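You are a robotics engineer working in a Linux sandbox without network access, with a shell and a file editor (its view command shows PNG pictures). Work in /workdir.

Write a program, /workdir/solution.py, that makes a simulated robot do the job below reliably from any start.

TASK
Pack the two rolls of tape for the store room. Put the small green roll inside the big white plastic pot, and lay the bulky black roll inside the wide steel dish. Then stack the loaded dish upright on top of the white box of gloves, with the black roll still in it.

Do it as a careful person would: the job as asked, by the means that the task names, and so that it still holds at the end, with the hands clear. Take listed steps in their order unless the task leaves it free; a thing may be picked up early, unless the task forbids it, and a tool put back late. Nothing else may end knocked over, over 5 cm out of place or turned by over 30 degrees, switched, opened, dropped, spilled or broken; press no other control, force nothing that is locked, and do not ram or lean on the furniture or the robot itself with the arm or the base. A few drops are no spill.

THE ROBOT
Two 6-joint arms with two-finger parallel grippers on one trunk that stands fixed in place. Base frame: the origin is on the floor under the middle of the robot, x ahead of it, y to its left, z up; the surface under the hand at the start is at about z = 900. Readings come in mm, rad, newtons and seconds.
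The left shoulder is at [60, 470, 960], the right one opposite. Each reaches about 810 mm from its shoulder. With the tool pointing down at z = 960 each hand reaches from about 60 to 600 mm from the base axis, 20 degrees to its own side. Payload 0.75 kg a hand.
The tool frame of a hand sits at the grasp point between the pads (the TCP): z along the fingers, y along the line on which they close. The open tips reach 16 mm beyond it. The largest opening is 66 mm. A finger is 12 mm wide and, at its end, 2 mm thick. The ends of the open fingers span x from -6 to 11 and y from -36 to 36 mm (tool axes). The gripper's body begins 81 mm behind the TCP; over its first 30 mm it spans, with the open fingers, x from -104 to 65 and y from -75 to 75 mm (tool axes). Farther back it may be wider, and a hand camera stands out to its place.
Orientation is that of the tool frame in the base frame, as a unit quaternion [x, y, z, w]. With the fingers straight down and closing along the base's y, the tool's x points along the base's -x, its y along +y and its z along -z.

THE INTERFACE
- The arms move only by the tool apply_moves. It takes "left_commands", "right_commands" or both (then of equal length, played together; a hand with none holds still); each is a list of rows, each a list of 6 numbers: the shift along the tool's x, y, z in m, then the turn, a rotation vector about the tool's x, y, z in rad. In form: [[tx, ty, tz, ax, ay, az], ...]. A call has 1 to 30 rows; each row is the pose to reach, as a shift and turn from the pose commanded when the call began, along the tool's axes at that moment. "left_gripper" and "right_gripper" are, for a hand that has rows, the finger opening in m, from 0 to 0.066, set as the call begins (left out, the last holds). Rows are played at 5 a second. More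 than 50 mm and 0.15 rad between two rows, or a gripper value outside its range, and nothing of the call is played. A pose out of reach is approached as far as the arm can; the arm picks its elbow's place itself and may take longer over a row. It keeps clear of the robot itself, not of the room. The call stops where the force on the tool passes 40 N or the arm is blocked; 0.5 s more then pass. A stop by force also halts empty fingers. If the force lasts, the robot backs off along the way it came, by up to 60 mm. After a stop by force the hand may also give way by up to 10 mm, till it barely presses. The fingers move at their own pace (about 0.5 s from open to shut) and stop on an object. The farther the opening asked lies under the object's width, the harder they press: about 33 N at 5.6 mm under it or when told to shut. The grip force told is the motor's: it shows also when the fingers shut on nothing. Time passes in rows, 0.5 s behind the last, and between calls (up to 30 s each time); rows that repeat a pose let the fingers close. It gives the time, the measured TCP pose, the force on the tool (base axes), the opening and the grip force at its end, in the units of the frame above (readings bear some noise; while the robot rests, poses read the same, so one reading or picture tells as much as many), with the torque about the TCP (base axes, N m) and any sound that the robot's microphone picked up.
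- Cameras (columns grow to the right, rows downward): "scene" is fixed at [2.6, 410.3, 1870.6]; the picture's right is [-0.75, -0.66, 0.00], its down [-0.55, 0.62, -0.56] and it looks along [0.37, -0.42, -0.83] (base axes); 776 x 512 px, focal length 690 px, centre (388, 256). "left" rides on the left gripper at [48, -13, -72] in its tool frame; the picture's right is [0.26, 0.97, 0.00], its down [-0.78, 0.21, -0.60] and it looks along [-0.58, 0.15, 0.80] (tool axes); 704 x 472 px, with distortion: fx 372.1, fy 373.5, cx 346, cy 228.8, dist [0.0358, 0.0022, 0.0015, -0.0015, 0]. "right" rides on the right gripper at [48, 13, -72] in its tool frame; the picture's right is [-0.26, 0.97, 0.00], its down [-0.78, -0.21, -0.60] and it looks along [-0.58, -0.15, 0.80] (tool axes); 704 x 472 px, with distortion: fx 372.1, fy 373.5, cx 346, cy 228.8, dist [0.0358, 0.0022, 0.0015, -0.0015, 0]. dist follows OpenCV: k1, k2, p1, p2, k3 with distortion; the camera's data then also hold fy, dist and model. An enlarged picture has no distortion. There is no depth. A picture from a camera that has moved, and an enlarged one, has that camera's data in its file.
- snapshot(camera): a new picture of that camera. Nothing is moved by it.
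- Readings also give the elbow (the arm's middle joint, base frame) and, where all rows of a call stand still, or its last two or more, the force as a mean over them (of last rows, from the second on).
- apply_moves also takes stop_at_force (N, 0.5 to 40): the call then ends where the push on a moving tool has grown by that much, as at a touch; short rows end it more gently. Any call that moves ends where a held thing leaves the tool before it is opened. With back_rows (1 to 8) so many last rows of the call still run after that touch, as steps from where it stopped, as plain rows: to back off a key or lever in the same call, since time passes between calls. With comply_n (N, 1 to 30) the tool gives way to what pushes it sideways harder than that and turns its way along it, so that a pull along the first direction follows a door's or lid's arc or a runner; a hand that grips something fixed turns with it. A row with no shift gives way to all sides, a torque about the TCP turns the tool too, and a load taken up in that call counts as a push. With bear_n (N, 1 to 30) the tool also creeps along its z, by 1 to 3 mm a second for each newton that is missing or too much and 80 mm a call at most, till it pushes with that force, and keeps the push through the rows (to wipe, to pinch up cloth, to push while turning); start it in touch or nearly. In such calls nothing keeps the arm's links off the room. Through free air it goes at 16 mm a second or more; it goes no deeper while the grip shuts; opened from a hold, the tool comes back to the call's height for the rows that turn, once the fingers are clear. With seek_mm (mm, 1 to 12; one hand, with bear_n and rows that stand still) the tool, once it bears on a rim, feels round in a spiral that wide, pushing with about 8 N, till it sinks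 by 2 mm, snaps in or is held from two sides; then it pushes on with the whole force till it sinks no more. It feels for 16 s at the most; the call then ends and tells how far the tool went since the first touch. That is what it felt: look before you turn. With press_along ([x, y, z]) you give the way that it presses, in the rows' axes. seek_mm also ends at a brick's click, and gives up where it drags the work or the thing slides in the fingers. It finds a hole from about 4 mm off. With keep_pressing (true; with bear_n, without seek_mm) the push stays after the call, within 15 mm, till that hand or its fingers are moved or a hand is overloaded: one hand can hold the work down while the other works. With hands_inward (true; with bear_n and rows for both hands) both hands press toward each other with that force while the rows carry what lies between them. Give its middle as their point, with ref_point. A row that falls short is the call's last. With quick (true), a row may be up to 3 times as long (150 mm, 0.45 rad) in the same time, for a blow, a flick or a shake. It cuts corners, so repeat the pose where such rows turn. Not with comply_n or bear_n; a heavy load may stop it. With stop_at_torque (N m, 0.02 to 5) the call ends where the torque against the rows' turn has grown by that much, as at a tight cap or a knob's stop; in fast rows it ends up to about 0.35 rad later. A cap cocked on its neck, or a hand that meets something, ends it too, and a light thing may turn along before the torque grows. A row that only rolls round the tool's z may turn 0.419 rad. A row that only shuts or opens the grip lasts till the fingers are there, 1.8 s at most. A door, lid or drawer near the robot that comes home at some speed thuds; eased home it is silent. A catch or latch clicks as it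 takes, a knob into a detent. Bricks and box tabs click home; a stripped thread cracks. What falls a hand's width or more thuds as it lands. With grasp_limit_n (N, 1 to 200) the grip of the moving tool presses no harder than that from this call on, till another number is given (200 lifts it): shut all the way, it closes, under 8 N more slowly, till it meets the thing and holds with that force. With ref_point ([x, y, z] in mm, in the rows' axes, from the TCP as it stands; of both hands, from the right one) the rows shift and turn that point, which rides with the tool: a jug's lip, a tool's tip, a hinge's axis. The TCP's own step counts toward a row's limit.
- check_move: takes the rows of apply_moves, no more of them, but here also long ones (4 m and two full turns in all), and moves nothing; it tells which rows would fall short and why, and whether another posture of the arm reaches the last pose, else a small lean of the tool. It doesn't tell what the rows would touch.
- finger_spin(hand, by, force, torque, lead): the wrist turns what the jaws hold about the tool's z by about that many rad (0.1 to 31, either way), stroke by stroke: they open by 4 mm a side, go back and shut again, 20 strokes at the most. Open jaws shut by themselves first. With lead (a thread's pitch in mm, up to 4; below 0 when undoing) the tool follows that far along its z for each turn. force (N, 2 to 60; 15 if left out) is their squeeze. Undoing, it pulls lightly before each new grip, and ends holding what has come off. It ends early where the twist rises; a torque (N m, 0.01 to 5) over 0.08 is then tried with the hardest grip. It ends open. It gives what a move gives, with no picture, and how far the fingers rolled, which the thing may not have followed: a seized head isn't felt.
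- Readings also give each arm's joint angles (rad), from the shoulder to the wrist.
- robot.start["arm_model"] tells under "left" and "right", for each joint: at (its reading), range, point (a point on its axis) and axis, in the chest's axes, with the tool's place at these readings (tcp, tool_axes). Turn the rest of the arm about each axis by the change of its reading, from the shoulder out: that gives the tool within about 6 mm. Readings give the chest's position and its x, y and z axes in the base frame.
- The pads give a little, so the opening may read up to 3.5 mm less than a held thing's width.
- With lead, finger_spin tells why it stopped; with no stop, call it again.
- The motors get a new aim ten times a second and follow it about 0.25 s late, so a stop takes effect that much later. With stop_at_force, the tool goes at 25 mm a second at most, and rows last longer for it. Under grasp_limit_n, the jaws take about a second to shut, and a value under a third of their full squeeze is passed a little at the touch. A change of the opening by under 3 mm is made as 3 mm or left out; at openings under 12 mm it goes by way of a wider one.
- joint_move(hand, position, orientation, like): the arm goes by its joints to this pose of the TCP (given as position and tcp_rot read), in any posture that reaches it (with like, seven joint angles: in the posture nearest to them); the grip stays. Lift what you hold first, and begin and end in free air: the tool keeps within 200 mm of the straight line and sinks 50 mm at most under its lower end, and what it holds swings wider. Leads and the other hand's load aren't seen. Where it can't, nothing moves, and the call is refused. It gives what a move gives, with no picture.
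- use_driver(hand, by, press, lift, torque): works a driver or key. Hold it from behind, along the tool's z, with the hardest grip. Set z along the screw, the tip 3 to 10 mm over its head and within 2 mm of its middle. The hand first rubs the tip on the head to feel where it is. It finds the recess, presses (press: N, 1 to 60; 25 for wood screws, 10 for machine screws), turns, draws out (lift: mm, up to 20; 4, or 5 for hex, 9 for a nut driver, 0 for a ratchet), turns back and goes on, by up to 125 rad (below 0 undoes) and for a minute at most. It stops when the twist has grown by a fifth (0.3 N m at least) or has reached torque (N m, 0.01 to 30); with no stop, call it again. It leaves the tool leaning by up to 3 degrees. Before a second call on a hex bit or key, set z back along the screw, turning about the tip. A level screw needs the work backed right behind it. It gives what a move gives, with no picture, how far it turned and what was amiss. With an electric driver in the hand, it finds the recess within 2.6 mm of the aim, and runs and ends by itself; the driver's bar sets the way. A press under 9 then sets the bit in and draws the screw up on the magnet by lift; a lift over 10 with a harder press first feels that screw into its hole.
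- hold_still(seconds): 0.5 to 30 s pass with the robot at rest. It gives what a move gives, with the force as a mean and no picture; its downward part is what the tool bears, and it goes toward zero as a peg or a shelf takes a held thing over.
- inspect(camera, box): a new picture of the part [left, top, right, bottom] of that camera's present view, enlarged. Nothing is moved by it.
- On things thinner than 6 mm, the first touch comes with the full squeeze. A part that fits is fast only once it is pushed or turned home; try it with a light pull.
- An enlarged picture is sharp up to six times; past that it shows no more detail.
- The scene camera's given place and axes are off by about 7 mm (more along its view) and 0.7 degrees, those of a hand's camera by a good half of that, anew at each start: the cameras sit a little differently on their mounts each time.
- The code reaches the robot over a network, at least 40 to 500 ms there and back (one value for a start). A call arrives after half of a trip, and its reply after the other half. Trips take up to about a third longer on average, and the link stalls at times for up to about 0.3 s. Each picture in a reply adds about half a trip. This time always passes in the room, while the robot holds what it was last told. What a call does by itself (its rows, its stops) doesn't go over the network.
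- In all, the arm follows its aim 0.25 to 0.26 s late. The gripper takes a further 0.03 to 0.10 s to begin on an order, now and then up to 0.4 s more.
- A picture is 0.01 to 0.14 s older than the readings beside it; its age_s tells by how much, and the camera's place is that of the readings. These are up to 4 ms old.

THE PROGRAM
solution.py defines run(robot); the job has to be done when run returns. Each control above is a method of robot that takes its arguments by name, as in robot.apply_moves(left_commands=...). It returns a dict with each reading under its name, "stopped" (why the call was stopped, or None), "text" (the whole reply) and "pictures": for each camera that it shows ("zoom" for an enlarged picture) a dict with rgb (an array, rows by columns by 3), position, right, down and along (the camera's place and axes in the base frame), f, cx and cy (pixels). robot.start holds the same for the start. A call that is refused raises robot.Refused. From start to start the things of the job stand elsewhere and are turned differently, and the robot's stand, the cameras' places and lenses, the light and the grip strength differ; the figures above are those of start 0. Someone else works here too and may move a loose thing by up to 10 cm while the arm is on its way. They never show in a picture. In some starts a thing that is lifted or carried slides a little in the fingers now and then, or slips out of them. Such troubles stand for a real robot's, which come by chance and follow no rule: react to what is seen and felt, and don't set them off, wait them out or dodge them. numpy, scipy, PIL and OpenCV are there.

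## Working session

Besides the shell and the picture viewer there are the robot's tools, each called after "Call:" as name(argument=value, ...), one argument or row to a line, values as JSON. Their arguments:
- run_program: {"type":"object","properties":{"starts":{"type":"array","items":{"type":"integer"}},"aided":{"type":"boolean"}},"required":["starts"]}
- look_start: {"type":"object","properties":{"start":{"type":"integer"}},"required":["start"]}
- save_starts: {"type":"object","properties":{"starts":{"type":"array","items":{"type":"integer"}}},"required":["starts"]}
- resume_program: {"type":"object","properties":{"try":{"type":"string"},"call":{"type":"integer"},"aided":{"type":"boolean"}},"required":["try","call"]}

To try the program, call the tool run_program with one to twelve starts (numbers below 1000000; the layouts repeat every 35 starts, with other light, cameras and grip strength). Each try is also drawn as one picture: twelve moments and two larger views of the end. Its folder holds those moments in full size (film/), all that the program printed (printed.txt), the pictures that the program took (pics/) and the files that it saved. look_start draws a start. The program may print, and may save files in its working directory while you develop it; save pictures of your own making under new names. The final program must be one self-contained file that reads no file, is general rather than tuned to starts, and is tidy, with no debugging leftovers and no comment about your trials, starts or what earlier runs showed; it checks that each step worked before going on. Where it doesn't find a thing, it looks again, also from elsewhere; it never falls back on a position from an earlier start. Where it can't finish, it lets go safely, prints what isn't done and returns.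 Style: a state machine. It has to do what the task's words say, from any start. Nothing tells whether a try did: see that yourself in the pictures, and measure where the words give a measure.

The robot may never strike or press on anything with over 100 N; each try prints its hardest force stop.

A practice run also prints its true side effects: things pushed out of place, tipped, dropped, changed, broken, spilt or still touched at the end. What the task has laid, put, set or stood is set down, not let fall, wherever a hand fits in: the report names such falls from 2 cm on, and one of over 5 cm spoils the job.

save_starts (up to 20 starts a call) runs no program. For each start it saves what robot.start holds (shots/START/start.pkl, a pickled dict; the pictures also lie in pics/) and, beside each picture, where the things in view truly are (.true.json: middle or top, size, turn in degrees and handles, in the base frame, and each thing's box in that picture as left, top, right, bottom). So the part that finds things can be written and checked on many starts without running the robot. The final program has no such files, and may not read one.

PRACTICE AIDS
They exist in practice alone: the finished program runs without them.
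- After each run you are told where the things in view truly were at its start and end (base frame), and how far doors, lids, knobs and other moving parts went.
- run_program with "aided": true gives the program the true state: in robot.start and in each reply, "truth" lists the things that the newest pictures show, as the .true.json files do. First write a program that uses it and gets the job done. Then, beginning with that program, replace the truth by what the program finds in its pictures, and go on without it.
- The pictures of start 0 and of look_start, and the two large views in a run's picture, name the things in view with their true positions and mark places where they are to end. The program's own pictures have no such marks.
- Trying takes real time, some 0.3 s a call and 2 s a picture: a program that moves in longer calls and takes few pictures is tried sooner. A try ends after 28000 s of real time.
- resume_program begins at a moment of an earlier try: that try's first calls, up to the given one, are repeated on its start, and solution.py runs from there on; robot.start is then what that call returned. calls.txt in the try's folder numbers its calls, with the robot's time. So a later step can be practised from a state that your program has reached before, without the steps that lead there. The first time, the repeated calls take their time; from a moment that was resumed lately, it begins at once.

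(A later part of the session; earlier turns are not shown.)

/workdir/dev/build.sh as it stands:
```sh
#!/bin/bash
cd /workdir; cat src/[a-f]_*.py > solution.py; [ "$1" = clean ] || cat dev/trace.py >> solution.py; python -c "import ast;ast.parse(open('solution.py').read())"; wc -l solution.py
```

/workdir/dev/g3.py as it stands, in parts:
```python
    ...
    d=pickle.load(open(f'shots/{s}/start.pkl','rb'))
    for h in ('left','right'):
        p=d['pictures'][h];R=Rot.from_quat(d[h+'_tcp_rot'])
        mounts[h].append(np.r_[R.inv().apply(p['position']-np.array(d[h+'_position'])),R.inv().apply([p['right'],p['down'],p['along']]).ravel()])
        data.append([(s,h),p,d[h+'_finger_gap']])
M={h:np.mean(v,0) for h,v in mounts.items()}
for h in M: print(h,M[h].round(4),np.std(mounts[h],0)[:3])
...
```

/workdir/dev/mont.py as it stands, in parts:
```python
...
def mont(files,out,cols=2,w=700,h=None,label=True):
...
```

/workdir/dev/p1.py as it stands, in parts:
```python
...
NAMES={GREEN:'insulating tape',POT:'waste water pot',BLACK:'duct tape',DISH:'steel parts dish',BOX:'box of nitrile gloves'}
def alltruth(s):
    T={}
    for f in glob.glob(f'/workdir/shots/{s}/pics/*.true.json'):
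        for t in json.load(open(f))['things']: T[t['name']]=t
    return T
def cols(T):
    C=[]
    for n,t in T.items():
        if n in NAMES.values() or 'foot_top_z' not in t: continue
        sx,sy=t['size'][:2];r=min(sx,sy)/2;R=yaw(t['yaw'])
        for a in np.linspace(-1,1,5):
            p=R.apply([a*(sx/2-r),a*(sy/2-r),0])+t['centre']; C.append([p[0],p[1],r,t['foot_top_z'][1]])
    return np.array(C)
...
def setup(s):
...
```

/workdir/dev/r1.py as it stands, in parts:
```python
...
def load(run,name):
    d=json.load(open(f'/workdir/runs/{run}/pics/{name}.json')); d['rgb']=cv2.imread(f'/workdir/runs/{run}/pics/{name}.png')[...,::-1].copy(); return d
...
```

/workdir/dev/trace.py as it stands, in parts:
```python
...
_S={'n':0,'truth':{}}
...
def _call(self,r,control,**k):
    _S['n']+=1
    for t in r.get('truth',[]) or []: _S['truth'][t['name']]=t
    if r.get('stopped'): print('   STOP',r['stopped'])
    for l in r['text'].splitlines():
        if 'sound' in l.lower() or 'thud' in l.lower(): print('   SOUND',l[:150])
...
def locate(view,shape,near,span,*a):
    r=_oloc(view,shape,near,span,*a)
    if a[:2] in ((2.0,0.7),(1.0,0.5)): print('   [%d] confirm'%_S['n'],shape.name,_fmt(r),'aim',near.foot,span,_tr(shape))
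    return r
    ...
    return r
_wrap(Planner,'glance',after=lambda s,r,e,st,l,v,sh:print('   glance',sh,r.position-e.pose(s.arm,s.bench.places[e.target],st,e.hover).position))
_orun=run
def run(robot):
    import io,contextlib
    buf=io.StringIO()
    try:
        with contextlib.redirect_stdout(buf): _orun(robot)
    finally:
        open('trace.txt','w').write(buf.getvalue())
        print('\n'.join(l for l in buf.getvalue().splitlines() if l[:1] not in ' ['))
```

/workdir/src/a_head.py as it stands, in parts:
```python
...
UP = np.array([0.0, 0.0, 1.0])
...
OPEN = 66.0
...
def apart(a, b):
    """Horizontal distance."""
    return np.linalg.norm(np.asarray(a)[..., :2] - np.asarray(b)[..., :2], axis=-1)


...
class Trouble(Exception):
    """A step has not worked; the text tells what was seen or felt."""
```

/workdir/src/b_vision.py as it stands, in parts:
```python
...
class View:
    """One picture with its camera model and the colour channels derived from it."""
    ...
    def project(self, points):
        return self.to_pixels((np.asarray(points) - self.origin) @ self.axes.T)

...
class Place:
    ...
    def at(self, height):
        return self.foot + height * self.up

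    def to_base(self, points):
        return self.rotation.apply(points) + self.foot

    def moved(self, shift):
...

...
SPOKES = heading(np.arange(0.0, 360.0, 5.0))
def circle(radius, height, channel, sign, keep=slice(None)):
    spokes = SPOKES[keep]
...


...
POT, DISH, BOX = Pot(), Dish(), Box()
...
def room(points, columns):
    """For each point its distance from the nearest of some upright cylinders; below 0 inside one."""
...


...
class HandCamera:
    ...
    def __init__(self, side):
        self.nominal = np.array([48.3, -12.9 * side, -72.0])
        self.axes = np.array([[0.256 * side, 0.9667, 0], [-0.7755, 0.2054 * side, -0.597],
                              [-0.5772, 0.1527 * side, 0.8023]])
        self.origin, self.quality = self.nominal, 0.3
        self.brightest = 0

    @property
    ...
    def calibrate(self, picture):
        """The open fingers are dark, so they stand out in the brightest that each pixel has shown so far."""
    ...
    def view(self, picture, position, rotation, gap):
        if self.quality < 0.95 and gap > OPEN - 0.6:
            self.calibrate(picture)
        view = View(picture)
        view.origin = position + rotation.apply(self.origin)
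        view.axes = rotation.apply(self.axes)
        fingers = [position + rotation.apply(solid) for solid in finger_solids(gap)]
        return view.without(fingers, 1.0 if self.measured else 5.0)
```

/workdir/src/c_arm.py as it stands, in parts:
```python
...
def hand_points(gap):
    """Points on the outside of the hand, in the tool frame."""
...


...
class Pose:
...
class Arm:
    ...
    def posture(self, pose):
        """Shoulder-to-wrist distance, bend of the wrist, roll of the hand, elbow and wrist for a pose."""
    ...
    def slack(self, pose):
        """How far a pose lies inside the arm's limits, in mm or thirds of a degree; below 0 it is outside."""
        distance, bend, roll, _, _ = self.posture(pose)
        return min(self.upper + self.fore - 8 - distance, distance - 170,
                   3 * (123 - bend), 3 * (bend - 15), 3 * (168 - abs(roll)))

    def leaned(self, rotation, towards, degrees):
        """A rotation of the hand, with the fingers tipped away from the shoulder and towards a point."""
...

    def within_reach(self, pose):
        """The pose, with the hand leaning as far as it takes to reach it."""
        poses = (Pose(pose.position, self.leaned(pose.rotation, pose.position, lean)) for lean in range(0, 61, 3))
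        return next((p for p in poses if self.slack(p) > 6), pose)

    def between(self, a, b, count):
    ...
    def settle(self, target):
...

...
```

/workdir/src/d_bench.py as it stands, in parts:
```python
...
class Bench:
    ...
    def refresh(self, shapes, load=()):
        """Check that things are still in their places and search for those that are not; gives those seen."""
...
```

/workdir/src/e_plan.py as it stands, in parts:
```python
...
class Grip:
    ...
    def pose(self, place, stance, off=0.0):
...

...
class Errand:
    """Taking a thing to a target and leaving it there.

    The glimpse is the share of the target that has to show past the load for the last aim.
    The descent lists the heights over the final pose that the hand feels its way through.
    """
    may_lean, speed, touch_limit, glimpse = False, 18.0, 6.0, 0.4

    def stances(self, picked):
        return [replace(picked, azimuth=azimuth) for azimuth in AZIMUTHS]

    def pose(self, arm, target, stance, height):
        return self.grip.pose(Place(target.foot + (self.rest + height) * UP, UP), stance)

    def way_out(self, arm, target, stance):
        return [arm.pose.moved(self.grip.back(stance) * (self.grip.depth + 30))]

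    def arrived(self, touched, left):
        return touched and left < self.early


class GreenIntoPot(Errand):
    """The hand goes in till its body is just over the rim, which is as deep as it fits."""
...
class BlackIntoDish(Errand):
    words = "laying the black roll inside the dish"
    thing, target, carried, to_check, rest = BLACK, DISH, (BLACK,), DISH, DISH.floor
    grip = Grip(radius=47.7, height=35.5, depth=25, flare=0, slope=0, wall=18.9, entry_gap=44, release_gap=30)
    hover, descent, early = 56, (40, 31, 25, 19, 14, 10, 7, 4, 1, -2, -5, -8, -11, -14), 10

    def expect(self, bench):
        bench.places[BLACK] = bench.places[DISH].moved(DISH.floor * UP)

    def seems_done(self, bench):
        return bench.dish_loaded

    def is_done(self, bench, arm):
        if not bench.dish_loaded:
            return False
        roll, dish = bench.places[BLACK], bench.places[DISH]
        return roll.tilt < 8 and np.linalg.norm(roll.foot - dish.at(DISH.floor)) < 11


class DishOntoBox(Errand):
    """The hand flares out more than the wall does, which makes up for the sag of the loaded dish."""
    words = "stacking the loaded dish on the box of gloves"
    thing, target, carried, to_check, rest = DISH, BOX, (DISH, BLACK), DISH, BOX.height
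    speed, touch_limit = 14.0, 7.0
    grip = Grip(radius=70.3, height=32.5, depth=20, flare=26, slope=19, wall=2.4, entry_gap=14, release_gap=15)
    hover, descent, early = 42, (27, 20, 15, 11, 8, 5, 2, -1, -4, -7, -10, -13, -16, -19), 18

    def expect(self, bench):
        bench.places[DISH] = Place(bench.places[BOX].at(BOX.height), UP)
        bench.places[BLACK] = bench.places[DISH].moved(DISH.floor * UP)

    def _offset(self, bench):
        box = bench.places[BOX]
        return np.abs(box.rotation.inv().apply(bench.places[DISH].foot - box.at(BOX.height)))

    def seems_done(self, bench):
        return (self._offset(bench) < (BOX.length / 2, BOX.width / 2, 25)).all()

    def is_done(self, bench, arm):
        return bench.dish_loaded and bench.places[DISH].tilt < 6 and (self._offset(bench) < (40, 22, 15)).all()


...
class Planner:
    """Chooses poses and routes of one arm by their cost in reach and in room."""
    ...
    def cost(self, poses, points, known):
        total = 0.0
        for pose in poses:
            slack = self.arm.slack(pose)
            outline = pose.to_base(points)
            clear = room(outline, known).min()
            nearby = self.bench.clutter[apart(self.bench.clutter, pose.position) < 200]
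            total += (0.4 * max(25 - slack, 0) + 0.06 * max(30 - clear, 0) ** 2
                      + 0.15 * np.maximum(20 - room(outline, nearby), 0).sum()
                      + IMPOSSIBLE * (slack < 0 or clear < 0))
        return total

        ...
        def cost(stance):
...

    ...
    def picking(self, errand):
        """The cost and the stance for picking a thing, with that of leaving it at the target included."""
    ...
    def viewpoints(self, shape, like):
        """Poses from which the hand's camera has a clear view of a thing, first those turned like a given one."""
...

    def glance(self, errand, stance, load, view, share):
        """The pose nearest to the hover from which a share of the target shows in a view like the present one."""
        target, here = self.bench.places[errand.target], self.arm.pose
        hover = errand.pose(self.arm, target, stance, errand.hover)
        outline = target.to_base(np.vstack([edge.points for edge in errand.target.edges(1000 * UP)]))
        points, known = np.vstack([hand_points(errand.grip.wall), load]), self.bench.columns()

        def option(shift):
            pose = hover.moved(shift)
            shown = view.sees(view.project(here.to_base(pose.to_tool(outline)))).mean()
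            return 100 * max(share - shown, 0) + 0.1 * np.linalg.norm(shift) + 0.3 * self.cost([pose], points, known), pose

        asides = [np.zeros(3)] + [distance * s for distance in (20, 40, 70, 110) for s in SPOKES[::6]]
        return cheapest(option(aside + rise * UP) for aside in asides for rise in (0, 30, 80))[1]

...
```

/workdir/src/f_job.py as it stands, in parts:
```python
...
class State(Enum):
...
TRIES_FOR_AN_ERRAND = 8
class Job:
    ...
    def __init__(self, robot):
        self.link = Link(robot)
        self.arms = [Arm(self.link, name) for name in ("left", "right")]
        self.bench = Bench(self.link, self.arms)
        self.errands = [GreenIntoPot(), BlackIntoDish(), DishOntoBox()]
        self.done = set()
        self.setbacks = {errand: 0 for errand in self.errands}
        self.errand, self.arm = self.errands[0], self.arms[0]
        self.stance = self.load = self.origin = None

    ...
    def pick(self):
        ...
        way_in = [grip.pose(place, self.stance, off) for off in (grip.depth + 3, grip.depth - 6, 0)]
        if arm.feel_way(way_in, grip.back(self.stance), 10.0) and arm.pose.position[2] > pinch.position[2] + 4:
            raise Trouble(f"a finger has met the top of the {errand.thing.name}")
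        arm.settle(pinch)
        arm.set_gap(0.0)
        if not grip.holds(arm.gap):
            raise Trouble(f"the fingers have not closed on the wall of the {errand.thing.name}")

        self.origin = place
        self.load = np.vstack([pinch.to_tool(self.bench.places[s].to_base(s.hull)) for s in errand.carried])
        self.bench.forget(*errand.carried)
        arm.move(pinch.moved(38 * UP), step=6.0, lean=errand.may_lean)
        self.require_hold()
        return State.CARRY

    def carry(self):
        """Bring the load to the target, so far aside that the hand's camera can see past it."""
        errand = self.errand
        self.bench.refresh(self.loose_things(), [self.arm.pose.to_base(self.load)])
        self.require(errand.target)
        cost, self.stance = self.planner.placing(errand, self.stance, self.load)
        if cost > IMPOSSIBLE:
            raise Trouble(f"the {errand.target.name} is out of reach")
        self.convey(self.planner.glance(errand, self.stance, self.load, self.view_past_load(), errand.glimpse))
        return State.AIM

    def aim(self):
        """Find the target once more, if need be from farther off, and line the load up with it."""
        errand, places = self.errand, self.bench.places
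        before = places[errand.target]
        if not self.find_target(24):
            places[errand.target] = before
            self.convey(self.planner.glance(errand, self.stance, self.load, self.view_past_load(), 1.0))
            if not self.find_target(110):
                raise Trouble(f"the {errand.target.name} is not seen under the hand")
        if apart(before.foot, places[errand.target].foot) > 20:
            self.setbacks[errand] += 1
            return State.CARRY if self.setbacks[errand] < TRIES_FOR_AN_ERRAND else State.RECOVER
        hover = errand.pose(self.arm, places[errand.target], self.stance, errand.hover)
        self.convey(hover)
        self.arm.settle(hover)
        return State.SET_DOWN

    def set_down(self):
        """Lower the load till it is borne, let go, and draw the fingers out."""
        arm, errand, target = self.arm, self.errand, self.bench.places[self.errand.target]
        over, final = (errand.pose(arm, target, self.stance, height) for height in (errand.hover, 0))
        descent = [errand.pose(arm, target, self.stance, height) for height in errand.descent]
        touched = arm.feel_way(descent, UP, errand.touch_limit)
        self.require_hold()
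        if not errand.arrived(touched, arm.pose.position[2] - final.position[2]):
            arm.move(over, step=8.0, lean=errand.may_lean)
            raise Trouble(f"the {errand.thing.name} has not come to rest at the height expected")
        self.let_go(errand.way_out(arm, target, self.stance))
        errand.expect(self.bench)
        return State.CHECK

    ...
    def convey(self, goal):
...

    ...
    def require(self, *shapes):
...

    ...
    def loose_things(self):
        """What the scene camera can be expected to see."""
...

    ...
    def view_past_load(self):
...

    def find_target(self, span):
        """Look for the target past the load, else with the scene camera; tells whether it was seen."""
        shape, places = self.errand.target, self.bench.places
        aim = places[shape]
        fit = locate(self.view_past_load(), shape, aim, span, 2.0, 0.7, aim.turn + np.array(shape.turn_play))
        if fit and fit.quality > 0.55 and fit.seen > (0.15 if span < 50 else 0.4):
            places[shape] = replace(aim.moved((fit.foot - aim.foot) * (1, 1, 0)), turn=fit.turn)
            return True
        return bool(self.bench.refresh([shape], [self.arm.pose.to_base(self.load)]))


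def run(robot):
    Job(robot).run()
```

View /workdir/view/a.png

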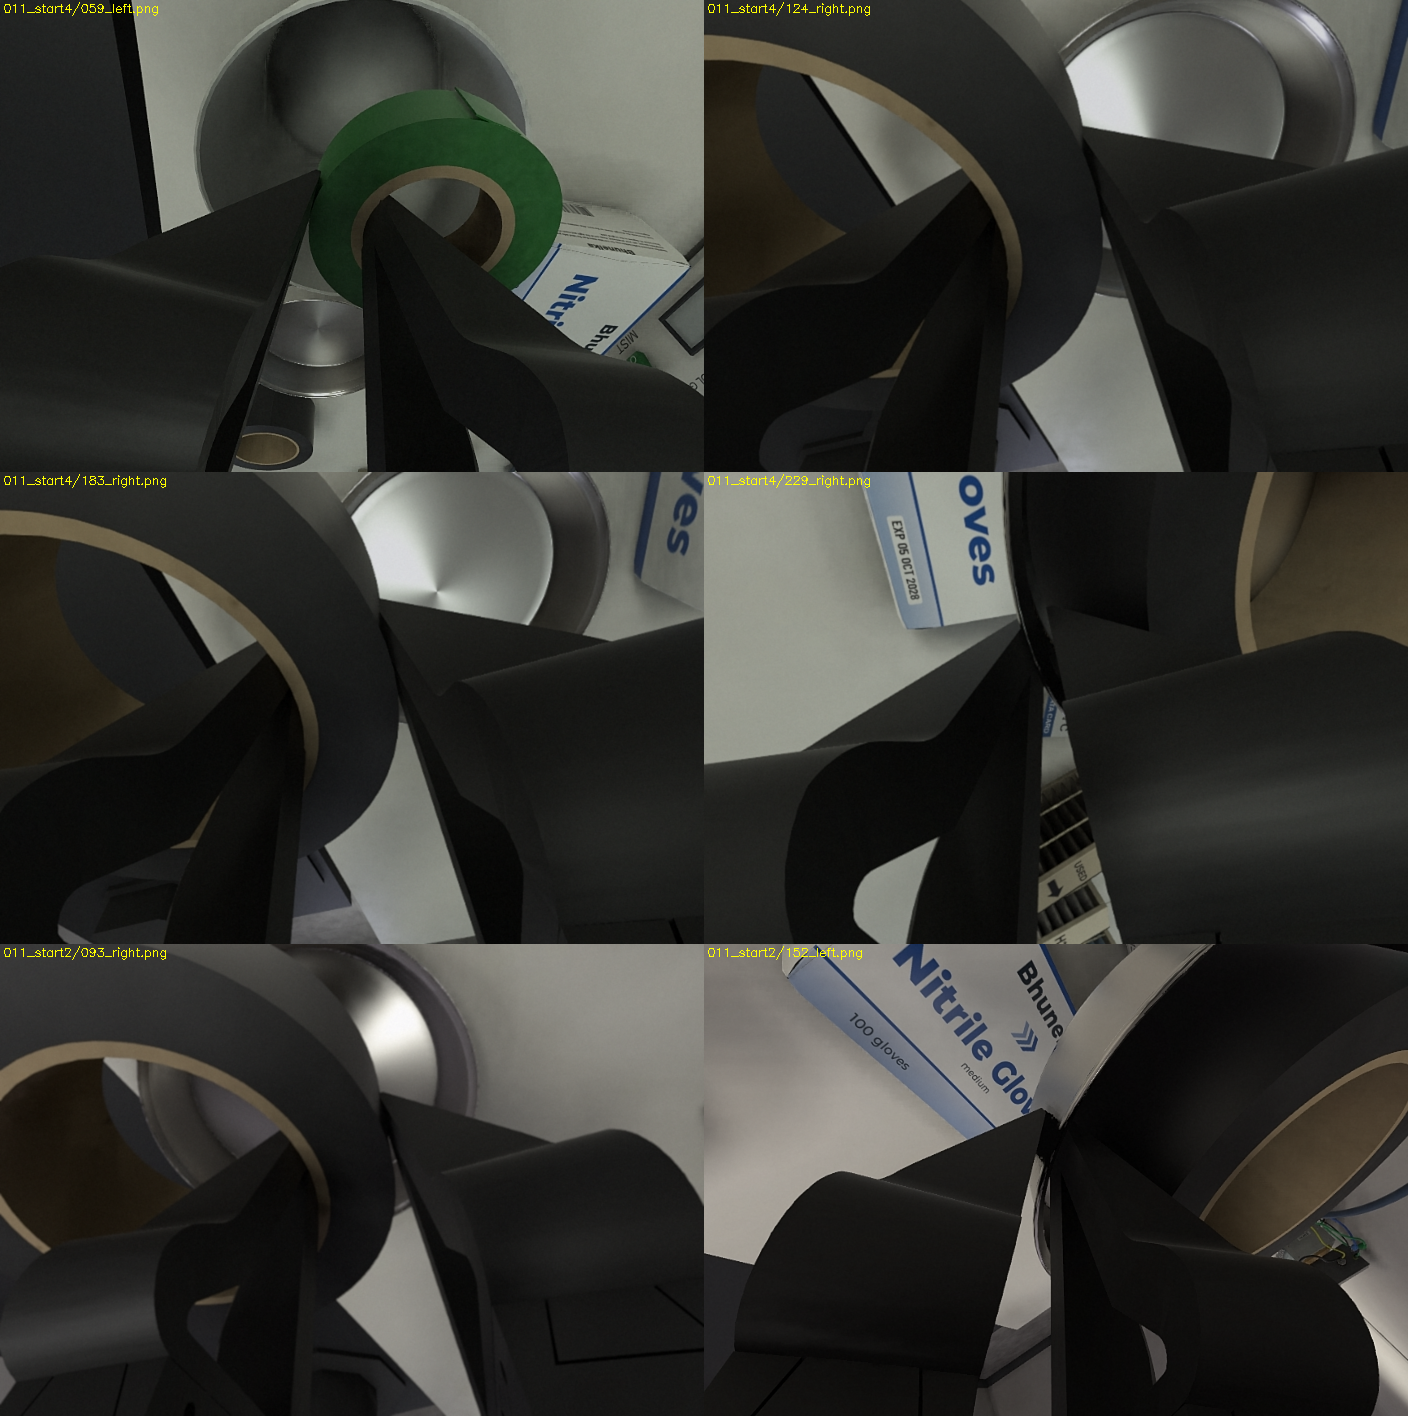

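```bash
cd /workdir; cat dev/p1.py; python - <<'EOF'
import sys; sys.path.insert(0,'/workdir/dev')
from r1 import *
import os
for run in ('011_start4','011_start2'):
  for f in sorted(glob.glob(f'runs/{run}/pics/*_right.png'))[:16]:
    v=View(load(run,os.path.basename(f)[:-4])); print(os.path.basename(f)[:3],v.white.round(),end='; ')
  print()
EOF
```

```text
import pickle,json,sys,glob,time
exec(''.join(open(f).read() for f in sorted(glob.glob('/workdir/src/[a-e]_*.py'))))
np.set_printoptions(suppress=True,precision=0,linewidth=200)
NAMES={GREEN:'insulating tape',POT:'waste water pot',BLACK:'duct tape',DISH:'steel parts dish',BOX:'box of nitrile gloves'}
def alltruth(s):
    T={}
    for f in glob.glob(f'/workdir/shots/{s}/pics/*.true.json'):
        for t in json.load(open(f))['things']: T[t['name']]=t
    return T
def cols(T):
    C=[]
    for n,t in T.items():
        if n in NAMES.values() or 'foot_top_z' not in t: continue
        sx,sy=t['size'][:2];r=min(sx,sy)/2;R=yaw(t['yaw'])
        for a in np.linspace(-1,1,5):
            p=R.apply([a*(sx/2-r),a*(sy/2-r),0])+t['centre']; C.append([p[0],p[1],r,t['foot_top_z'][1]])
    return np.array(C)
class Rb: pass
def setup(s):
    rb=Rb();rb.start=pickle.load(open(f'/workdir/shots/{s}/start.pkl','rb'));link=Link(rb);arms=[Arm(link,n) for n in('left','right')]
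    b=Bench(link,arms);T=alltruth(s)
    if 'insulating tape' not in T: return None
    b.places={k:Place(np.array([*T[v]['centre'][:2],900.]),UP,T[v]['yaw'] if k is BOX else 0) for k,v in NAMES.items()}
    true=dict(b.places)
    f=locate(b.scene,BOX,true[BOX],44,3,.5);b.shift=(true[BOX].foot-f.foot)*[1,1,0];b.scene.origin+=b.shift
    b.map_clutter()
    return link,arms,b,cols(T)
if __name__=='__main__':
  for s in [int(a) for a in sys.argv[1:]]:
    r=setup(s)
    if r is None: print(s,'no green');continue
    link,arms,b,C=r;out=[];t=time.process_time()
    for e in (GreenIntoPot(),BlackIntoDish(),DishOntoBox()):
        opts=[(*Planner(b,a).picking(e),a) for a in arms];c,st,a=min(opts,key=lambda o:o[0]);pl=Planner(b,a)
        place=b.places[e.thing];low=e.grip.pose(place,st);hov=e.grip.pose(place,st,e.grip.depth+30)
        load=low.to_tool(place.to_base(e.thing.hull));c2,st2=pl.placing(e,st,load);tg=b.places[e.target]
        goal=e.pose(a,tg,st2,e.hover);fin=e.pose(a,tg,st2,0)
        K=b.columns(without=(BLACK,DISH) if e.thing is DISH else (e.thing,))
        pts=np.vstack([low.to_base(hand_points(e.grip.entry_gap)),hov.to_base(hand_points(66))])
        vp=pl.viewpoint(e.thing,low.rotation);vt=pl.viewpoint(e.target,fin.rotation)
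        start=low.moved(UP*30);keep=dict(link.readings)
        link.readings={**keep,a.name+'_position':start.position,a.name+'_tcp_rot':start.rotation.as_quat()}
        b.forget(e.thing); 
        if e.thing is DISH: b.forget(BLACK)
        try:
            w=pl.route(e,goal,load);ps=[p for u,v in zip([start]+w,w) for p in a.line(u,v,15,7,e.may_lean)];P=np.vstack([hand_points(10),load])
            rt='route z%d k%d c%d s%d'%(max(p.position[2] for p in ps),min(room(p.to_base(P),b.columns()).min() for p in ps),min(room(p.to_base(P),C).min() for p in ps),min(a.slack(p) for p in ps))
        except Trouble as x: rt='NOROUTE'
        link.readings=keep
        if e.thing is BLACK: b.places[BLACK]=tg.moved(UP*14)
        out.append('%s %3d p%3d/%3d k%2d c%3d s%3d/%3d vs%d %s'%(a.name[0],c,st.pitch,st2.pitch,min(room(pts,K).min(),99),room(pts,C).min(),min(a.slack(low),a.slack(hov)),min(a.slack(goal),a.slack(fin)),min(a.slack(vp),a.slack(vt)),rt))
    print('%2d'%s,' | '.join(out),'%.0fs'%(time.process_time()-t),flush=True)
000 [132. 134. 125.]; 091 [132. 134. 126.]; 094 [128. 131. 123.]; 096 [125. 128. 119.]; 101 [136. 139. 130.]; 105 [129. 132. 124.]; 112 [121. 124. 116.]; 121 [95. 91. 85.]; 124 [74. 74. 68.]; 128 [76. 76. 70.]; 131 [81. 81. 74.]; 158 [131. 134. 126.]; 161 [142. 145. 136.]; 164 [135. 138. 128.]; 171 [126. 129. 121.]; 180 [91. 87. 80.]; 
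000 [133. 130. 122.]; 069 [123. 121. 115.]; 073 [115. 113. 107.]; 077 [120. 117. 111.]; 080 [109. 105. 100.]; 090 [96. 92. 85.]; 093 [83. 79. 75.]; 118 [103. 100.  94.]; 
```

```bash
cd /workdir; cat > dev/sub.py <<'EOF'
def sub(path,a,b,n=1):
    path='/workdir/'+path; s=open(path).read(); assert s.count(a)>=1,(path,a); open(path,'w').write(s.replace(a,b,n))
H,V,A,B,P,J,T='src/a_head.py','src/b_vision.py','src/c_arm.py','src/d_bench.py','src/e_plan.py','src/f_job.py','dev/trace.py'
EOF
python - <<'EOF'
import sys; sys.path.insert(0,'/workdir/dev')
from sub import *
sub(V,"        self.brightest = 0\n","        self.brightest, self.white = 0, None\n")
sub(V,'''        if self.quality < 0.95 and gap > OPEN - 0.6:
            self.calibrate(picture)
        view = View(picture)
''','''        """A picture seen from a pose of the hand.  Shut fingers hide too much of the bench to judge its colour."""
        wide_open = gap > OPEN - 0.6
        if wide_open and self.quality < 0.95:
            self.calibrate(picture)
        view = View(picture, None if wide_open else self.white)
        self.white = view.white
''')
sub(A,'''        """How far a pose lies inside the arm's limits, in mm or thirds of a degree; below 0 it is outside."""
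        distance, bend, roll, _, _ = self.posture(pose)
        return min(self.upper + self.fore - 8 - distance, distance - 170,
''','''        """How far a pose lies inside the arm's limits: 25 is ample, and below 0 it is outside.

        The elbow has to stay well bent, since friction reads as a great force along a stretched arm.
        """
        distance, bend, roll, _, _ = self.posture(pose)
        return min(0.4 * (self.upper + self.fore - 20 - distance), distance - 170,
''')
sub(A,'''        poses = (Pose(pose.position, self.leaned(pose.rotation, pose.position, lean)) for lean in range(0, 61, 3))
        return next((p for p in poses if self.slack(p) > 6), pose)
''','''        best, most = pose, self.slack(pose)
        for lean in range(3, 61, 3):
            if most > 18:
                break
            trial = Pose(pose.position, self.leaned(pose.rotation, pose.position, lean))
            if self.slack(trial) > most:
                best, most = trial, self.slack(trial)
        return best
''')
sub(P,"total += (0.4 * max(25 - slack, 0) + 0.06","total += (0.08 * np.clip(25 - slack, 0, 40) ** 2 + 0.06")
sub(P,"    hover, descent, early = 56, (40, 31, 25,","    hover, descent, early = 66, (50, 40, 31, 25,")
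sub(P,"    hover, descent, early = 42, (27, 20,","    hover, descent, early = 46, (35, 27, 20,")
sub(P,'''    The glimpse is the share of the target that has to show past the load for the last aim.
''','')
sub(P,"    may_lean, speed, touch_limit, glimpse = False, 18.0, 6.0, 0.4\n","    may_lean, speed, touch_limit = False, 18.0, 6.0\n")
sub(P,'''    def glance(self, errand, stance, load, view, share):
        """The pose nearest to the hover from which a share of the target shows in a view like the present one."""''','''    def glance(self, errand, stance, load, view):
        """A pose near the hover from which enough of the target shows, in a view masked like the present one."""''')
sub(P,"return 100 * max(share - shown, 0) + 0.1 * np.linalg.norm(shift) + 0.3 * self.cost([pose], points, known), pose","return 100 * max(0.25 - shown, 0) + 0.1 * np.linalg.norm(shift) + self.cost([pose], points, known), pose")
sub(P,"for distance in (20, 40, 70, 110) for s in SPOKES[::6]]","for distance in (25, 50, 75) for s in SPOKES[::6]]")
sub(P,"for rise in (0, 30, 80))[1]","for rise in (0, 30))[1]")
sub(J,'''        self.bench.refresh(self.loose_things(), [self.arm.pose.to_base(self.load)])
        self.require(errand.target)
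        cost''','''        self.watch_with_load(self.loose_things())
        cost''')
sub(J,"self.view_past_load(), errand.glimpse))","self.view_past_load()))")
s=open('/workdir/'+J).read()
a=s.index('    def aim(self):'); b=s.index('    def set_down(self):')
s=s[:a]+'''    def aim(self):
        """Make sure that the target has stayed in its place, and line the load up with it.

        If neither camera sees it, the load is put back for a clear look, but only once for the same place.
        """
        errand, places = self.errand, self.bench.places
        before = places[errand.target]
        seen = self.see_target_past_load() or errand.target in self.watch_with_load([errand.target])
        if not seen and not (self.doubted and apart(self.doubted.foot, before.foot) < 20):
            self.doubted = before
            raise Trouble(f"the {errand.target.name} is not seen under the hand")
        if apart(before.foot, places[errand.target].foot) > 20:
            self.setbacks[errand] += 1
            return State.CARRY if self.setbacks[errand] < TRIES_FOR_AN_ERRAND else State.RECOVER
        hover = errand.pose(self.arm, places[errand.target], self.stance, errand.hover)
        self.convey(hover)
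        self.arm.settle(hover)
        return State.SET_DOWN

'''+s[b:]
a=s.index('    def find_target(self, span):'); b=s.index('\ndef run(robot)')
s=s[:a]+'''    def see_target_past_load(self):
        """Tells whether the hand sees the target in its place.  The pot shows well enough to improve the aim."""
        shape, places = self.errand.target, self.bench.places
        aim = places[shape]
        fit = locate(self.view_past_load(), shape, aim, 20, 4.0, 1.0, aim.turn + np.array(shape.turn_play))
        if not (fit and fit.quality > 0.55 and fit.seen > 0.12):
            return False
        if shape is POT:
            places[shape] = aim.moved((fit.at(POT.height) - aim.foot) * (1, 1, 0))
        return shape is POT or apart(fit.foot, aim.foot) < 18

    def watch_with_load(self, shapes):
        """Refresh the places with the scene camera; gives the things seen."""
        target, places = self.errand.target, self.bench.places
        before = places[target]
        seen = self.bench.refresh(shapes, [self.arm.pose.to_base(self.load)])
        self.require(target)
        if places[target] is not before and places[target].seen < 0.6:
            raise Trouble(f"the {target.name} has been moved and is half hidden")
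        return seen

'''+s[b:]
s=s.replace("self.stance = self.load = self.origin = None","self.stance = self.load = self.origin = self.doubted = None")
open('/workdir/'+J,'w').write(s)
sub(J,'''        self.origin = place
''','''        self.origin = place
        errand.picked_at(self.bench, place)
''')
sub(P,'''    def arrived(self, touched, left):
        return touched and left < self.early
''','''    def picked_at(self, bench, place):
        """Make use of the close look that the hand has had at the thing."""

    def arrived(self, touched, left):
        return touched and left < self.early
''')
sub(P,'''    def arrived(self, touched, left):
        return left < self.early
''','''    def picked_at(self, bench, place):
        """The roll tells the height of the bench better than the pot does."""
        error = place.foot[2] - bench.places[POT].foot[2]
        if 0 < error < 10:
            bench.places[POT] = bench.places[POT].moved(error * UP)

    def arrived(self, touched, left):
        return left < self.early
''')
sub(T,"((2.0,0.7),(1.0,0.5))","((4.0,1.0),(1.0,0.5))")
sub(T,"lambda s,r,e,st,l,v,sh:print('   glance',sh,","lambda s,r,e,st,l,v:print('   glance',")
sub(T,"    if r.get('stopped')","""    for h in ('left','right'):
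        if h+'_commands' in k:
            e=np.degrees(r[h+'_joint angles'][3]); f=np.linalg.norm(r[h+'_ft_force']); _S.setdefault(h,[]).append((e,f))
            if e<45 or f>32: print('   [%d] elbow %.0f F %.0f'%(_S['n'],e,f))
    if r.get('stopped')""")
sub(T,"        open('trace.txt'","""        for h in ('left','right'):
            if h in _S:
                a=np.array(_S[h]); buf.write('  %s: min elbow %.0f maxF %.0f F*sin p90 %.1f max %.1f\\n'%(h,a[:,0].min(),a[:,1].max(),*np.percentile(a[:,1]*np.sin(np.radians(a[:,0]/2)),[90,100])))
        open('trace.txt'""")
sub('dev/p1.py',"vp=pl.viewpoint(e.thing,low.rotation);vt=pl.viewpoint(e.target,fin.rotation)","vp=pl.viewpoints(e.thing,low.rotation)[0];vt=pl.viewpoints(e.target,fin.rotation)[0]")
EOF
dev/build.sh; (python dev/p1.py $(seq 0 17) > /tmp/p1a.txt &  python dev/p1.py $(seq 18 34) > /tmp/p1b.txt; wait); cat /tmp/p1a.txt /tmp/p1b.txt
```

```text
1732 solution.py
 0 l  14 p-36/  0 k32 c 30 s 31/ 21 vs18 route z1085 k15 c39 s18 | r   9 p-24/-24 k99 c 78 s 71/ 24 vs30 route z1020 k31 c88 s24 | l   9 p  0/  0 k42 c223 s 24/ 15 vs20 route z1049 k23 c120 s9 5s
 1 l  86 p-12/  0 k19 c 15 s  3/ 21 vs18 route z1085 k10 c16 s18 | r   9 p-24/-24 k99 c 92 s 75/ 26 vs31 route z1020 k36 c100 s26 | l   4 p  0/  0 k44 c241 s 43/ 18 vs22 route z1049 k37 c150 s18 4s
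 2 l   0 p  0/  0 k31 c 42 s 42/ 45 vs30 route z1085 k31 c61 s21 | r   1 p  0/  0 k99 c 53 s 69/ 24 vs33 route z1019 k38 c75 s24 | l   2 p  0/  0 k47 c283 s 57/ 19 vs23 route z1049 k45 c169 s19 3s
 3 l   5 p 12/  0 k41 c 22 s 70/ 43 vs25 route z1085 k25 c29 s41 | r   2 p  0/  0 k99 c 64 s 72/ 24 vs36 route z1019 k38 c80 s24 | l   2 p  0/  0 k44 c232 s 42/ 19 vs23 route z1049 k45 c123 s19 4s
 4 l  31 p-36/  0 k19 c 33 s 19/ 22 vs32 route z1085 k17 c37 s20 | r   1 p  0/  0 k85 c 82 s 60/ 27 vs32 route z1019 k38 c97 s27 | r  12 p 24/ 24 k77 c267 s 42/ 18 vs23 route z1048 k32 c133 s18 5s
 5 l  94 p-36/  0 k33 c 31 s 11/ 23 vs24 route z1085 k15 c40 s18 | r   1 p  0/  0 k99 c 41 s 63/ 23 vs31 route z1019 k35 c67 s23 | r  12 p 24/ 24 k87 c327 s 47/ 18 vs23 route z1048 k40 c188 s18 5s
 6 l   5 p 12/  0 k58 c 31 s 62/ 21 vs28 route z1085 k27 c34 s21 | r   1 p  0/  0 k61 c 81 s 53/ 26 vs32 route z1019 k38 c94 s26 | l   8 p  0/  0 k30 c304 s 43/ 14 vs18 route z1109 k17 c144 s12 4s
 7 l   1 p  0/  0 k30 c 37 s 53/ 21 vs34 route z1085 k27 c59 s21 | r   0 p  0/  0 k88 c 83 s 62/ 24 vs21 route z1019 k38 c55 s24 | l   9 p 12/ 12 k45 c221 s 35/ 17 vs26 route z1049 k26 c114 s17 3s
 8 l  12 p-36/  0 k36 c 20 s 34/ 32 vs22 route z1085 k15 c47 s18 | r  22 p 36/ 36 k99 c 85 s 68/ 14 vs22 route z1016 k35 c89 s14 | l  57 p-36/-36 k21 c172 s 25/  6 vs27 route z1050 k29 c157 s6 4s
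 9 l  71 p 36/  0 k24 c 26 s 14/ 22 vs20 route z1115 k12 c29 s18 | r   1 p  0/  0 k99 c 71 s 59/ 25 vs32 route z1019 k38 c88 s25 | l  49 p 36/ 36 k99 c287 s 16/ 11 vs25 route z1047 k20 c158 s9 7s
10 l  77 p 24/  0 k23 c  9 s 19/ 22 vs18 route z1115 k17 c30 s18 | r   1 p  0/  0 k99 c 61 s 63/ 24 vs22 route z1019 k38 c80 s24 | r  18 p 36/ 36 k54 c288 s 62/ 17 vs24 route z1047 k26 c143 s17 5s
11 l   0 p  0/  0 k33 c 41 s 57/ 36 vs18 route z1085 k31 c62 s30 | r   1 p  0/  0 k99 c 57 s 52/ 26 vs30 route z1019 k38 c78 s26 | l   2 p  0/  0 k42 c310 s 45/ 19 vs23 route z1049 k45 c174 s19 3s
12 l   8 p-12/  0 k38 c 45 s 19/ 24 vs25 route z1085 k25 c66 s19 | r   7 p 12/ 12 k38 c127 s 41/ 22 vs27 route z1018 k25 c113 s22 | l  35 p-36/-36 k70 c320 s 27/ 10 vs26 route z1050 k26 c222 s10 4s
13 l  13 p-24/  0 k27 c 29 s 31/ 21 vs32 route z1085 k21 c43 s20 | r   2 p  0/  0 k78 c130 s 63/ 24 vs30 route z1019 k31 c109 s24 | r  11 p 24/ 24 k99 c194 s 26/ 18 vs23 route z1048 k44 c183 s18 4s
14 l   0 p  0/  0 k40 c 43 s 47/ 50 vs19 route z1085 k31 c53 s21 | r   5 p 12/ 12 k99 c 54 s 63/ 23 vs27 route z1018 k36 c72 s23 | l   2 p  0/  0 k44 c349 s 57/ 19 vs23 route z1049 k45 c198 s19 3s
15 l   1 p  0/  0 k85 c 18 s 38/ 21 vs26 route z1085 k29 c46 s20 | r   1 p  0/  0 k95 c 66 s 70/ 25 vs19 route z1019 k38 c95 s25 | l  15 p-36/-36 k26 c283 s 30/ 22 vs20 route z1050 k28 c170 s15 3s
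16 l  13 p-12/  0 k21 c103 s 22/ 30 vs30 route z1085 k20 c110 s19 | r   8 p 12/ 12 k99 c 86 s 60/ 19 vs26 route z1018 k36 c99 s19 | l  31 p 36/ 36 k93 c288 s 32/ 11 vs23 route z1047 k42 c162 s11 3s
17 l  65 p-24/  0 k14 c417 s 13/ 22 vs19 route z1085 k14 c423 s18 | r   2 p  0/  0 k99 c 43 s 38/ 24 vs26 route z1019 k38 c68 s24 | l  16 p-36/-36 k87 c308 s 36/ 21 vs26 route z1050 k38 c217 s21 4s
18 l  67 p-24/  0 k29 c 18 s 18/ 22 vs24 route z1085 k23 c36 s18 | r   0 p  0/  0 k61 c104 s 46/ 30 vs30 route z1019 k38 c71 s30 | l  37 p-36/-36 k36 c287 s 44/  9 vs27 route z1050 k23 c190 s9 4s
19 l   0 p  0/  0 k32 c 11 s 42/ 21 vs28 route z1085 k22 c48 s20 | r   1 p  0/  0 k94 c 92 s 64/ 24 vs34 route z1019 k38 c106 s24 | r  12 p 24/ 24 k69 c298 s 39/ 18 vs21 route z1048 k36 c156 s18 3s
20 l  15 p-24/  0 k23 c 39 s 21/ 34 vs21 route z1085 k20 c23 s18 | r   1 p  0/  0 k82 c106 s 60/ 23 vs30 route z1019 k38 c83 s23 | l   1 p  0/  0 k42 c312 s 36/ 21 vs22 route z1049 k42 c183 s20 4s
21 l  10 p 12/  7 k28 c 17 s 43/ 19 vs32 route z1086 k28 c43 s18 | r   2 p  0/  0 k96 c119 s 65/ 24 vs34 route z1019 k38 c105 s24 | l  36 p-36/-36 k99 c260 s 39/  9 vs23 route z1050 k43 c146 s9 5s
22 l   3 p  0/  0 k33 c  0 s 20/ 21 vs20 route z1085 k30 c34 s19 | r  10 p 24/ 24 k99 c 76 s 67/ 22 vs21 route z1017 k27 c40 s22 | l  26 p-36/-36 k25 c330 s 45/ 18 vs23 route z1050 k20 c152 s18 4s
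23 l  17 p-24/  0 k25 c 48 s 20/ 21 vs21 route z1085 k21 c49 s19 | r   0 p  0/  0 k95 c 58 s 70/ 26 vs29 route z1019 k38 c78 s26 | r  12 p 24/ 24 k99 c226 s 46/ 18 vs23 route z1048 k30 c62 s18 4s
24 l  28 p-24/  0 k19 c 36 s 20/ 23 vs20 route z1085 k17 c28 s18 | r   5 p 12/ 12 k96 c122 s 66/ 24 vs27 route z1018 k35 c92 s24 | l  31 p 36/ 36 k79 c246 s 34/ 11 vs23 route z1047 k45 c138 s11 4s
25 l  13 p 36/  0 k36 c 13 s 26/ 31 vs22 route z1115 k15 c20 s19 | r  15 p 36/ 36 k84 c114 s 38/ 25 vs24 route z1016 k30 c67 s25 | l   6 p  0/  0 k36 c249 s 65/ 17 vs21 route z1049 k41 c204 s17 6s
26 l  19 p  0/ 14 k24 c 48 s 38/ 16 vs21 route z1090 k26 c79 s19 | r   0 p  0/  0 k99 c 71 s 64/ 32 vs26 route z1019 k38 c85 s32 | r  15 p 36/ 36 k84 c 98 s 44/ 20 vs26 route z1047 k17 c78 s20 6s
27 l   2 p  0/  7 k77 c 44 s 51/ 21 vs23 route z1086 k29 c59 s21 | r   0 p  0/  0 k56 c 84 s 67/ 39 vs38 route z1019 k38 c61 s39 | r   3 p  0/  0 k99 c256 s 77/ 18 vs24 route z1049 k44 c158 s18 4s
28 l  26 p-36/  0 k32 c 24 s 33/ 21 vs20 route z1085 k16 c40 s21 | r   6 p 12/ 12 k75 c 86 s 43/ 23 vs24 route z1018 k21 c80 s23 | l  37 p-36/-36 k81 c241 s 25/  9 vs21 route z1050 k27 c154 s9 5s
29 l   1 p  0/  0 k28 c 46 s 27/ 32 vs25 route z1085 k29 c79 s18 | r  11 p 24/ 24 k40 c179 s 40/ 19 vs19 route z1017 k32 c134 s19 | l  28 p 36/ 36 k61 c308 s 34/ 12 vs19 route z1047 k25 c180 s5 3s
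30 l   0 p  0/  0 k53 c485 s 66/ 27 vs28 route z1085 k31 c383 s27 | r  14 p-36/-36 k33 c123 s 46/ 25 vs18 route z1020 k30 c77 s25 | l   0 p  0/  0 k40 c282 s 41/ 24 vs20 route z1049 k23 c193 s24 3s
31 l   0 p  0/  0 k38 c 49 s 48/ 50 vs22 route z1085 k31 c67 s22 | r  10 p 24/ 24 k99 c -4 s 65/ 21 vs23 route z1017 k36 c37 s21 | l   0 p  0/  0 k30 c335 s 61/ 23 vs25 route z1049 k34 c167 s23 3s
32 l   3 p  0/  7 k51 c 40 s 28/ 21 vs24 route z1086 k29 c62 s19 | r   3 p  0/  0 k99 c 81 s 38/ 21 vs32 route z1019 k38 c97 s21 | r 1096 p 36/ 36 k99 c322 s 53/  0 vs29 route z1047 k40 c171 s0 4s
33 l   1 p  0/  0 k27 c 23 s 43/ 22 vs23 route z1085 k29 c67 s18 | r  14 p 36/ 36 k63 c169 s 47/ 26 vs18 route z1016 k32 c116 s26 | l  32 p-36/-36 k83 c341 s 29/ 10 vs24 route z1050 k35 c225 s10 3s
34 l   1 p  0/  7 k79 c 31 s 41/ 24 vs24 route z1086 k29 c54 s24 | r  13 p-36/-36 k86 c 59 s 64/ 27 vs17 route z1020 k31 c66 s27 | l   6 p 12/ 12 k39 c283 s 43/ 26 vs27 route z1079 k22 c161 s20 3s
```

```bash
cd /workdir; cat > dev/p2.py <<'EOF'
import sys; sys.argv=[sys.argv[0]]+sys.argv[1:]
src=open('/workdir/dev/p1.py').read().split("if __name__")[0]; exec(src)
sys.path.insert(0,'/workdir/dev'); from mont import mont
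ims=[]
for a in sys.argv[1:]:
    s,k=map(int,a.split(':')); link,arms,b,C=setup(s); e=(GreenIntoPot(),BlackIntoDish(),DishOntoBox())[k]; T=alltruth(s)
    if k==2: b.places[BLACK]=b.places[DISH].moved(14*UP)
    c,st,arm=min([(*Planner(b,a).picking(e),a) for a in arms],key=lambda o:o[0]); place=b.places[e.thing]
    low=e.grip.pose(place,st);hov=e.grip.pose(place,st,e.grip.depth+30)
    pts=np.vstack([low.to_base(hand_points(e.grip.entry_gap)),hov.to_base(hand_points(66))])
    d={n:room(pts,cols({n:t})).min() for n,t in T.items() if n not in NAMES.values() and 'foot_top_z' in t}
    print(s,arm.name,round(c),st,place.foot,b.places[e.target].foot,[(n,round(v),T[n]['size'],T[n]['foot_top_z']) for n,v in sorted(d.items(),key=lambda x:x[1])[:2]])
    im=np.ascontiguousarray(b.scene.rgb[...,::-1].astype(np.uint8)); im=cv2.resize(im,None,fx=3,fy=3,interpolation=cv2.INTER_CUBIC)
    for cl in b.clutter:
        u=(b.scene.project(np.array([cl[0],cl[1],cl[3]]))+.5)*3; cv2.circle(im,(int(u[0]),int(u[1])),2,(255,0,0),-1)
    for u in (b.scene.project(pts)+.5)*3: cv2.circle(im,(int(u[0]),int(u[1])),2,(0,0,255),-1)
    u=(b.scene.project(place.foot)*3).astype(int); x=np.clip(u[0]-350,0,im.shape[1]-700); y=np.clip(u[1]-300,0,im.shape[0]-520); ims.append(im[y:y+520,x:x+700])
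mont(ims,'view/a.png',2,700)
EOF
python dev/p2.py 22:0 31:1 1:0 5:0 10:0 9:0; python - <<'EOF'
import json,glob
for s in range(35):
    T={}
    for f in glob.glob(f'/workdir/shots/{s}/pics/*.true.json'):
        for t in json.load(open(f))['things']: T[t['name']]=t
    print(s,T['box of nitrile gloves']['centre'][:2],T['box of nitrile gloves']['yaw'],end='; ')
EOF
```

```text
22 left 4 Stance(azimuth=120, side=-1, pitch=0) [549. 310. 900.] [417. 169. 900.] [('beaker', 0, [75.0, 71.0, 95.0], [900.0, 995.0]), ('salt pot', 110, [58.0, 57.0, 60.0], [900.0, 960.0])]
31 right 11 Stance(azimuth=0, side=1, pitch=24) [ 369. -311.  900.] [344.  28. 900.] [('absolute filter', -4, [36.0, 120.0, 100.0], [900.0, 1000.0]), ('clogged filter', 44, [36.0, 120.0, 100.0], [900.0, 1000.0])]
1 left 86 Stance(azimuth=285, side=-1, pitch=-12) [596. 307. 900.] [446. 262. 900.] [('beaker', 15, [75.0, 71.0, 95.0], [900.0, 995.0]), ('flask of salt water', 21, [84.0, 84.0, 145.0], [900.0, 1045.0])]
5 left 94 Stance(azimuth=240, side=-1, pitch=-36) [639. 170. 900.] [306. 145. 900.] [('beaker', 32, [75.0, 71.0, 95.0], [900.0, 995.0]), ('salt pot', 141, [58.0, 57.0, 60.0], [900.0, 960.0])]
10 left 77 Stance(azimuth=225, side=1, pitch=24) [586. 192. 900.] [312.  84. 900.] [('beaker', 10, [75.0, 71.0, 95.0], [900.0, 995.0]), ('salt pot', 116, [58.0, 57.0, 60.0], [900.0, 960.0])]
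9 left 72 Stance(azimuth=225, side=1, pitch=36) [655. 202. 900.] [363. 143. 900.] [('beaker', 26, [75.0, 71.0, 95.0], [900.0, 995.0]), ('salt pot', 133, [58.0, 57.0, 60.0], [900.0, 960.0])]
0 [540.0, 70.0] -90.0; 1 [540.0, 70.0] -90.0; 2 [540.0, 70.0] -90.0; 3 [540.0, 70.0] -90.0; 4 [540.0, -30.0] -90.0; 5 [540.0, -30.0] -90.0; 6 [568.0, 85.0] -83.0; 7 [540.0, 70.0] -90.0; 8 [640.0, 70.0] -90.0; 9 [590.0, 20.0] -90.0; 10 [532.0, 17.0] 88.0; 11 [529.0, 56.0] 92.0; 12 [590.0, 20.0] -90.0; 13 [540.0, -30.0] -90.0; 14 [540.0, 70.0] -90.0; 15 [540.0, 20.0] -90.0; 16 [590.0, 20.0] -90.0; 17 [590.0, 70.0] -90.0; 18 [590.0, 20.0] -90.0; 19 [540.0, -30.0] -90.0; 20 [515.0, 50.0] 93.0; 21 [590.0, 20.0] -90.0; 22 [590.0, 70.0] -90.0; 23 [540.0, -30.0] -90.0; 24 [590.0, 20.0] -90.0; 25 [581.0, 112.0] -96.0; 26 [552.0, -18.0] -75.0; 27 [532.0, -57.0] 89.0; 28 [590.0, 20.0] -90.0; 29 [568.0, 0.0] -90.0; 30 [540.0, 120.0] -90.0; 31 [568.0, 130.0] -79.0; 32 [640.0, -30.0] -90.0; 33 [590.0, 70.0] -90.0; 34 [540.0, 120.0] -90.0; 
```

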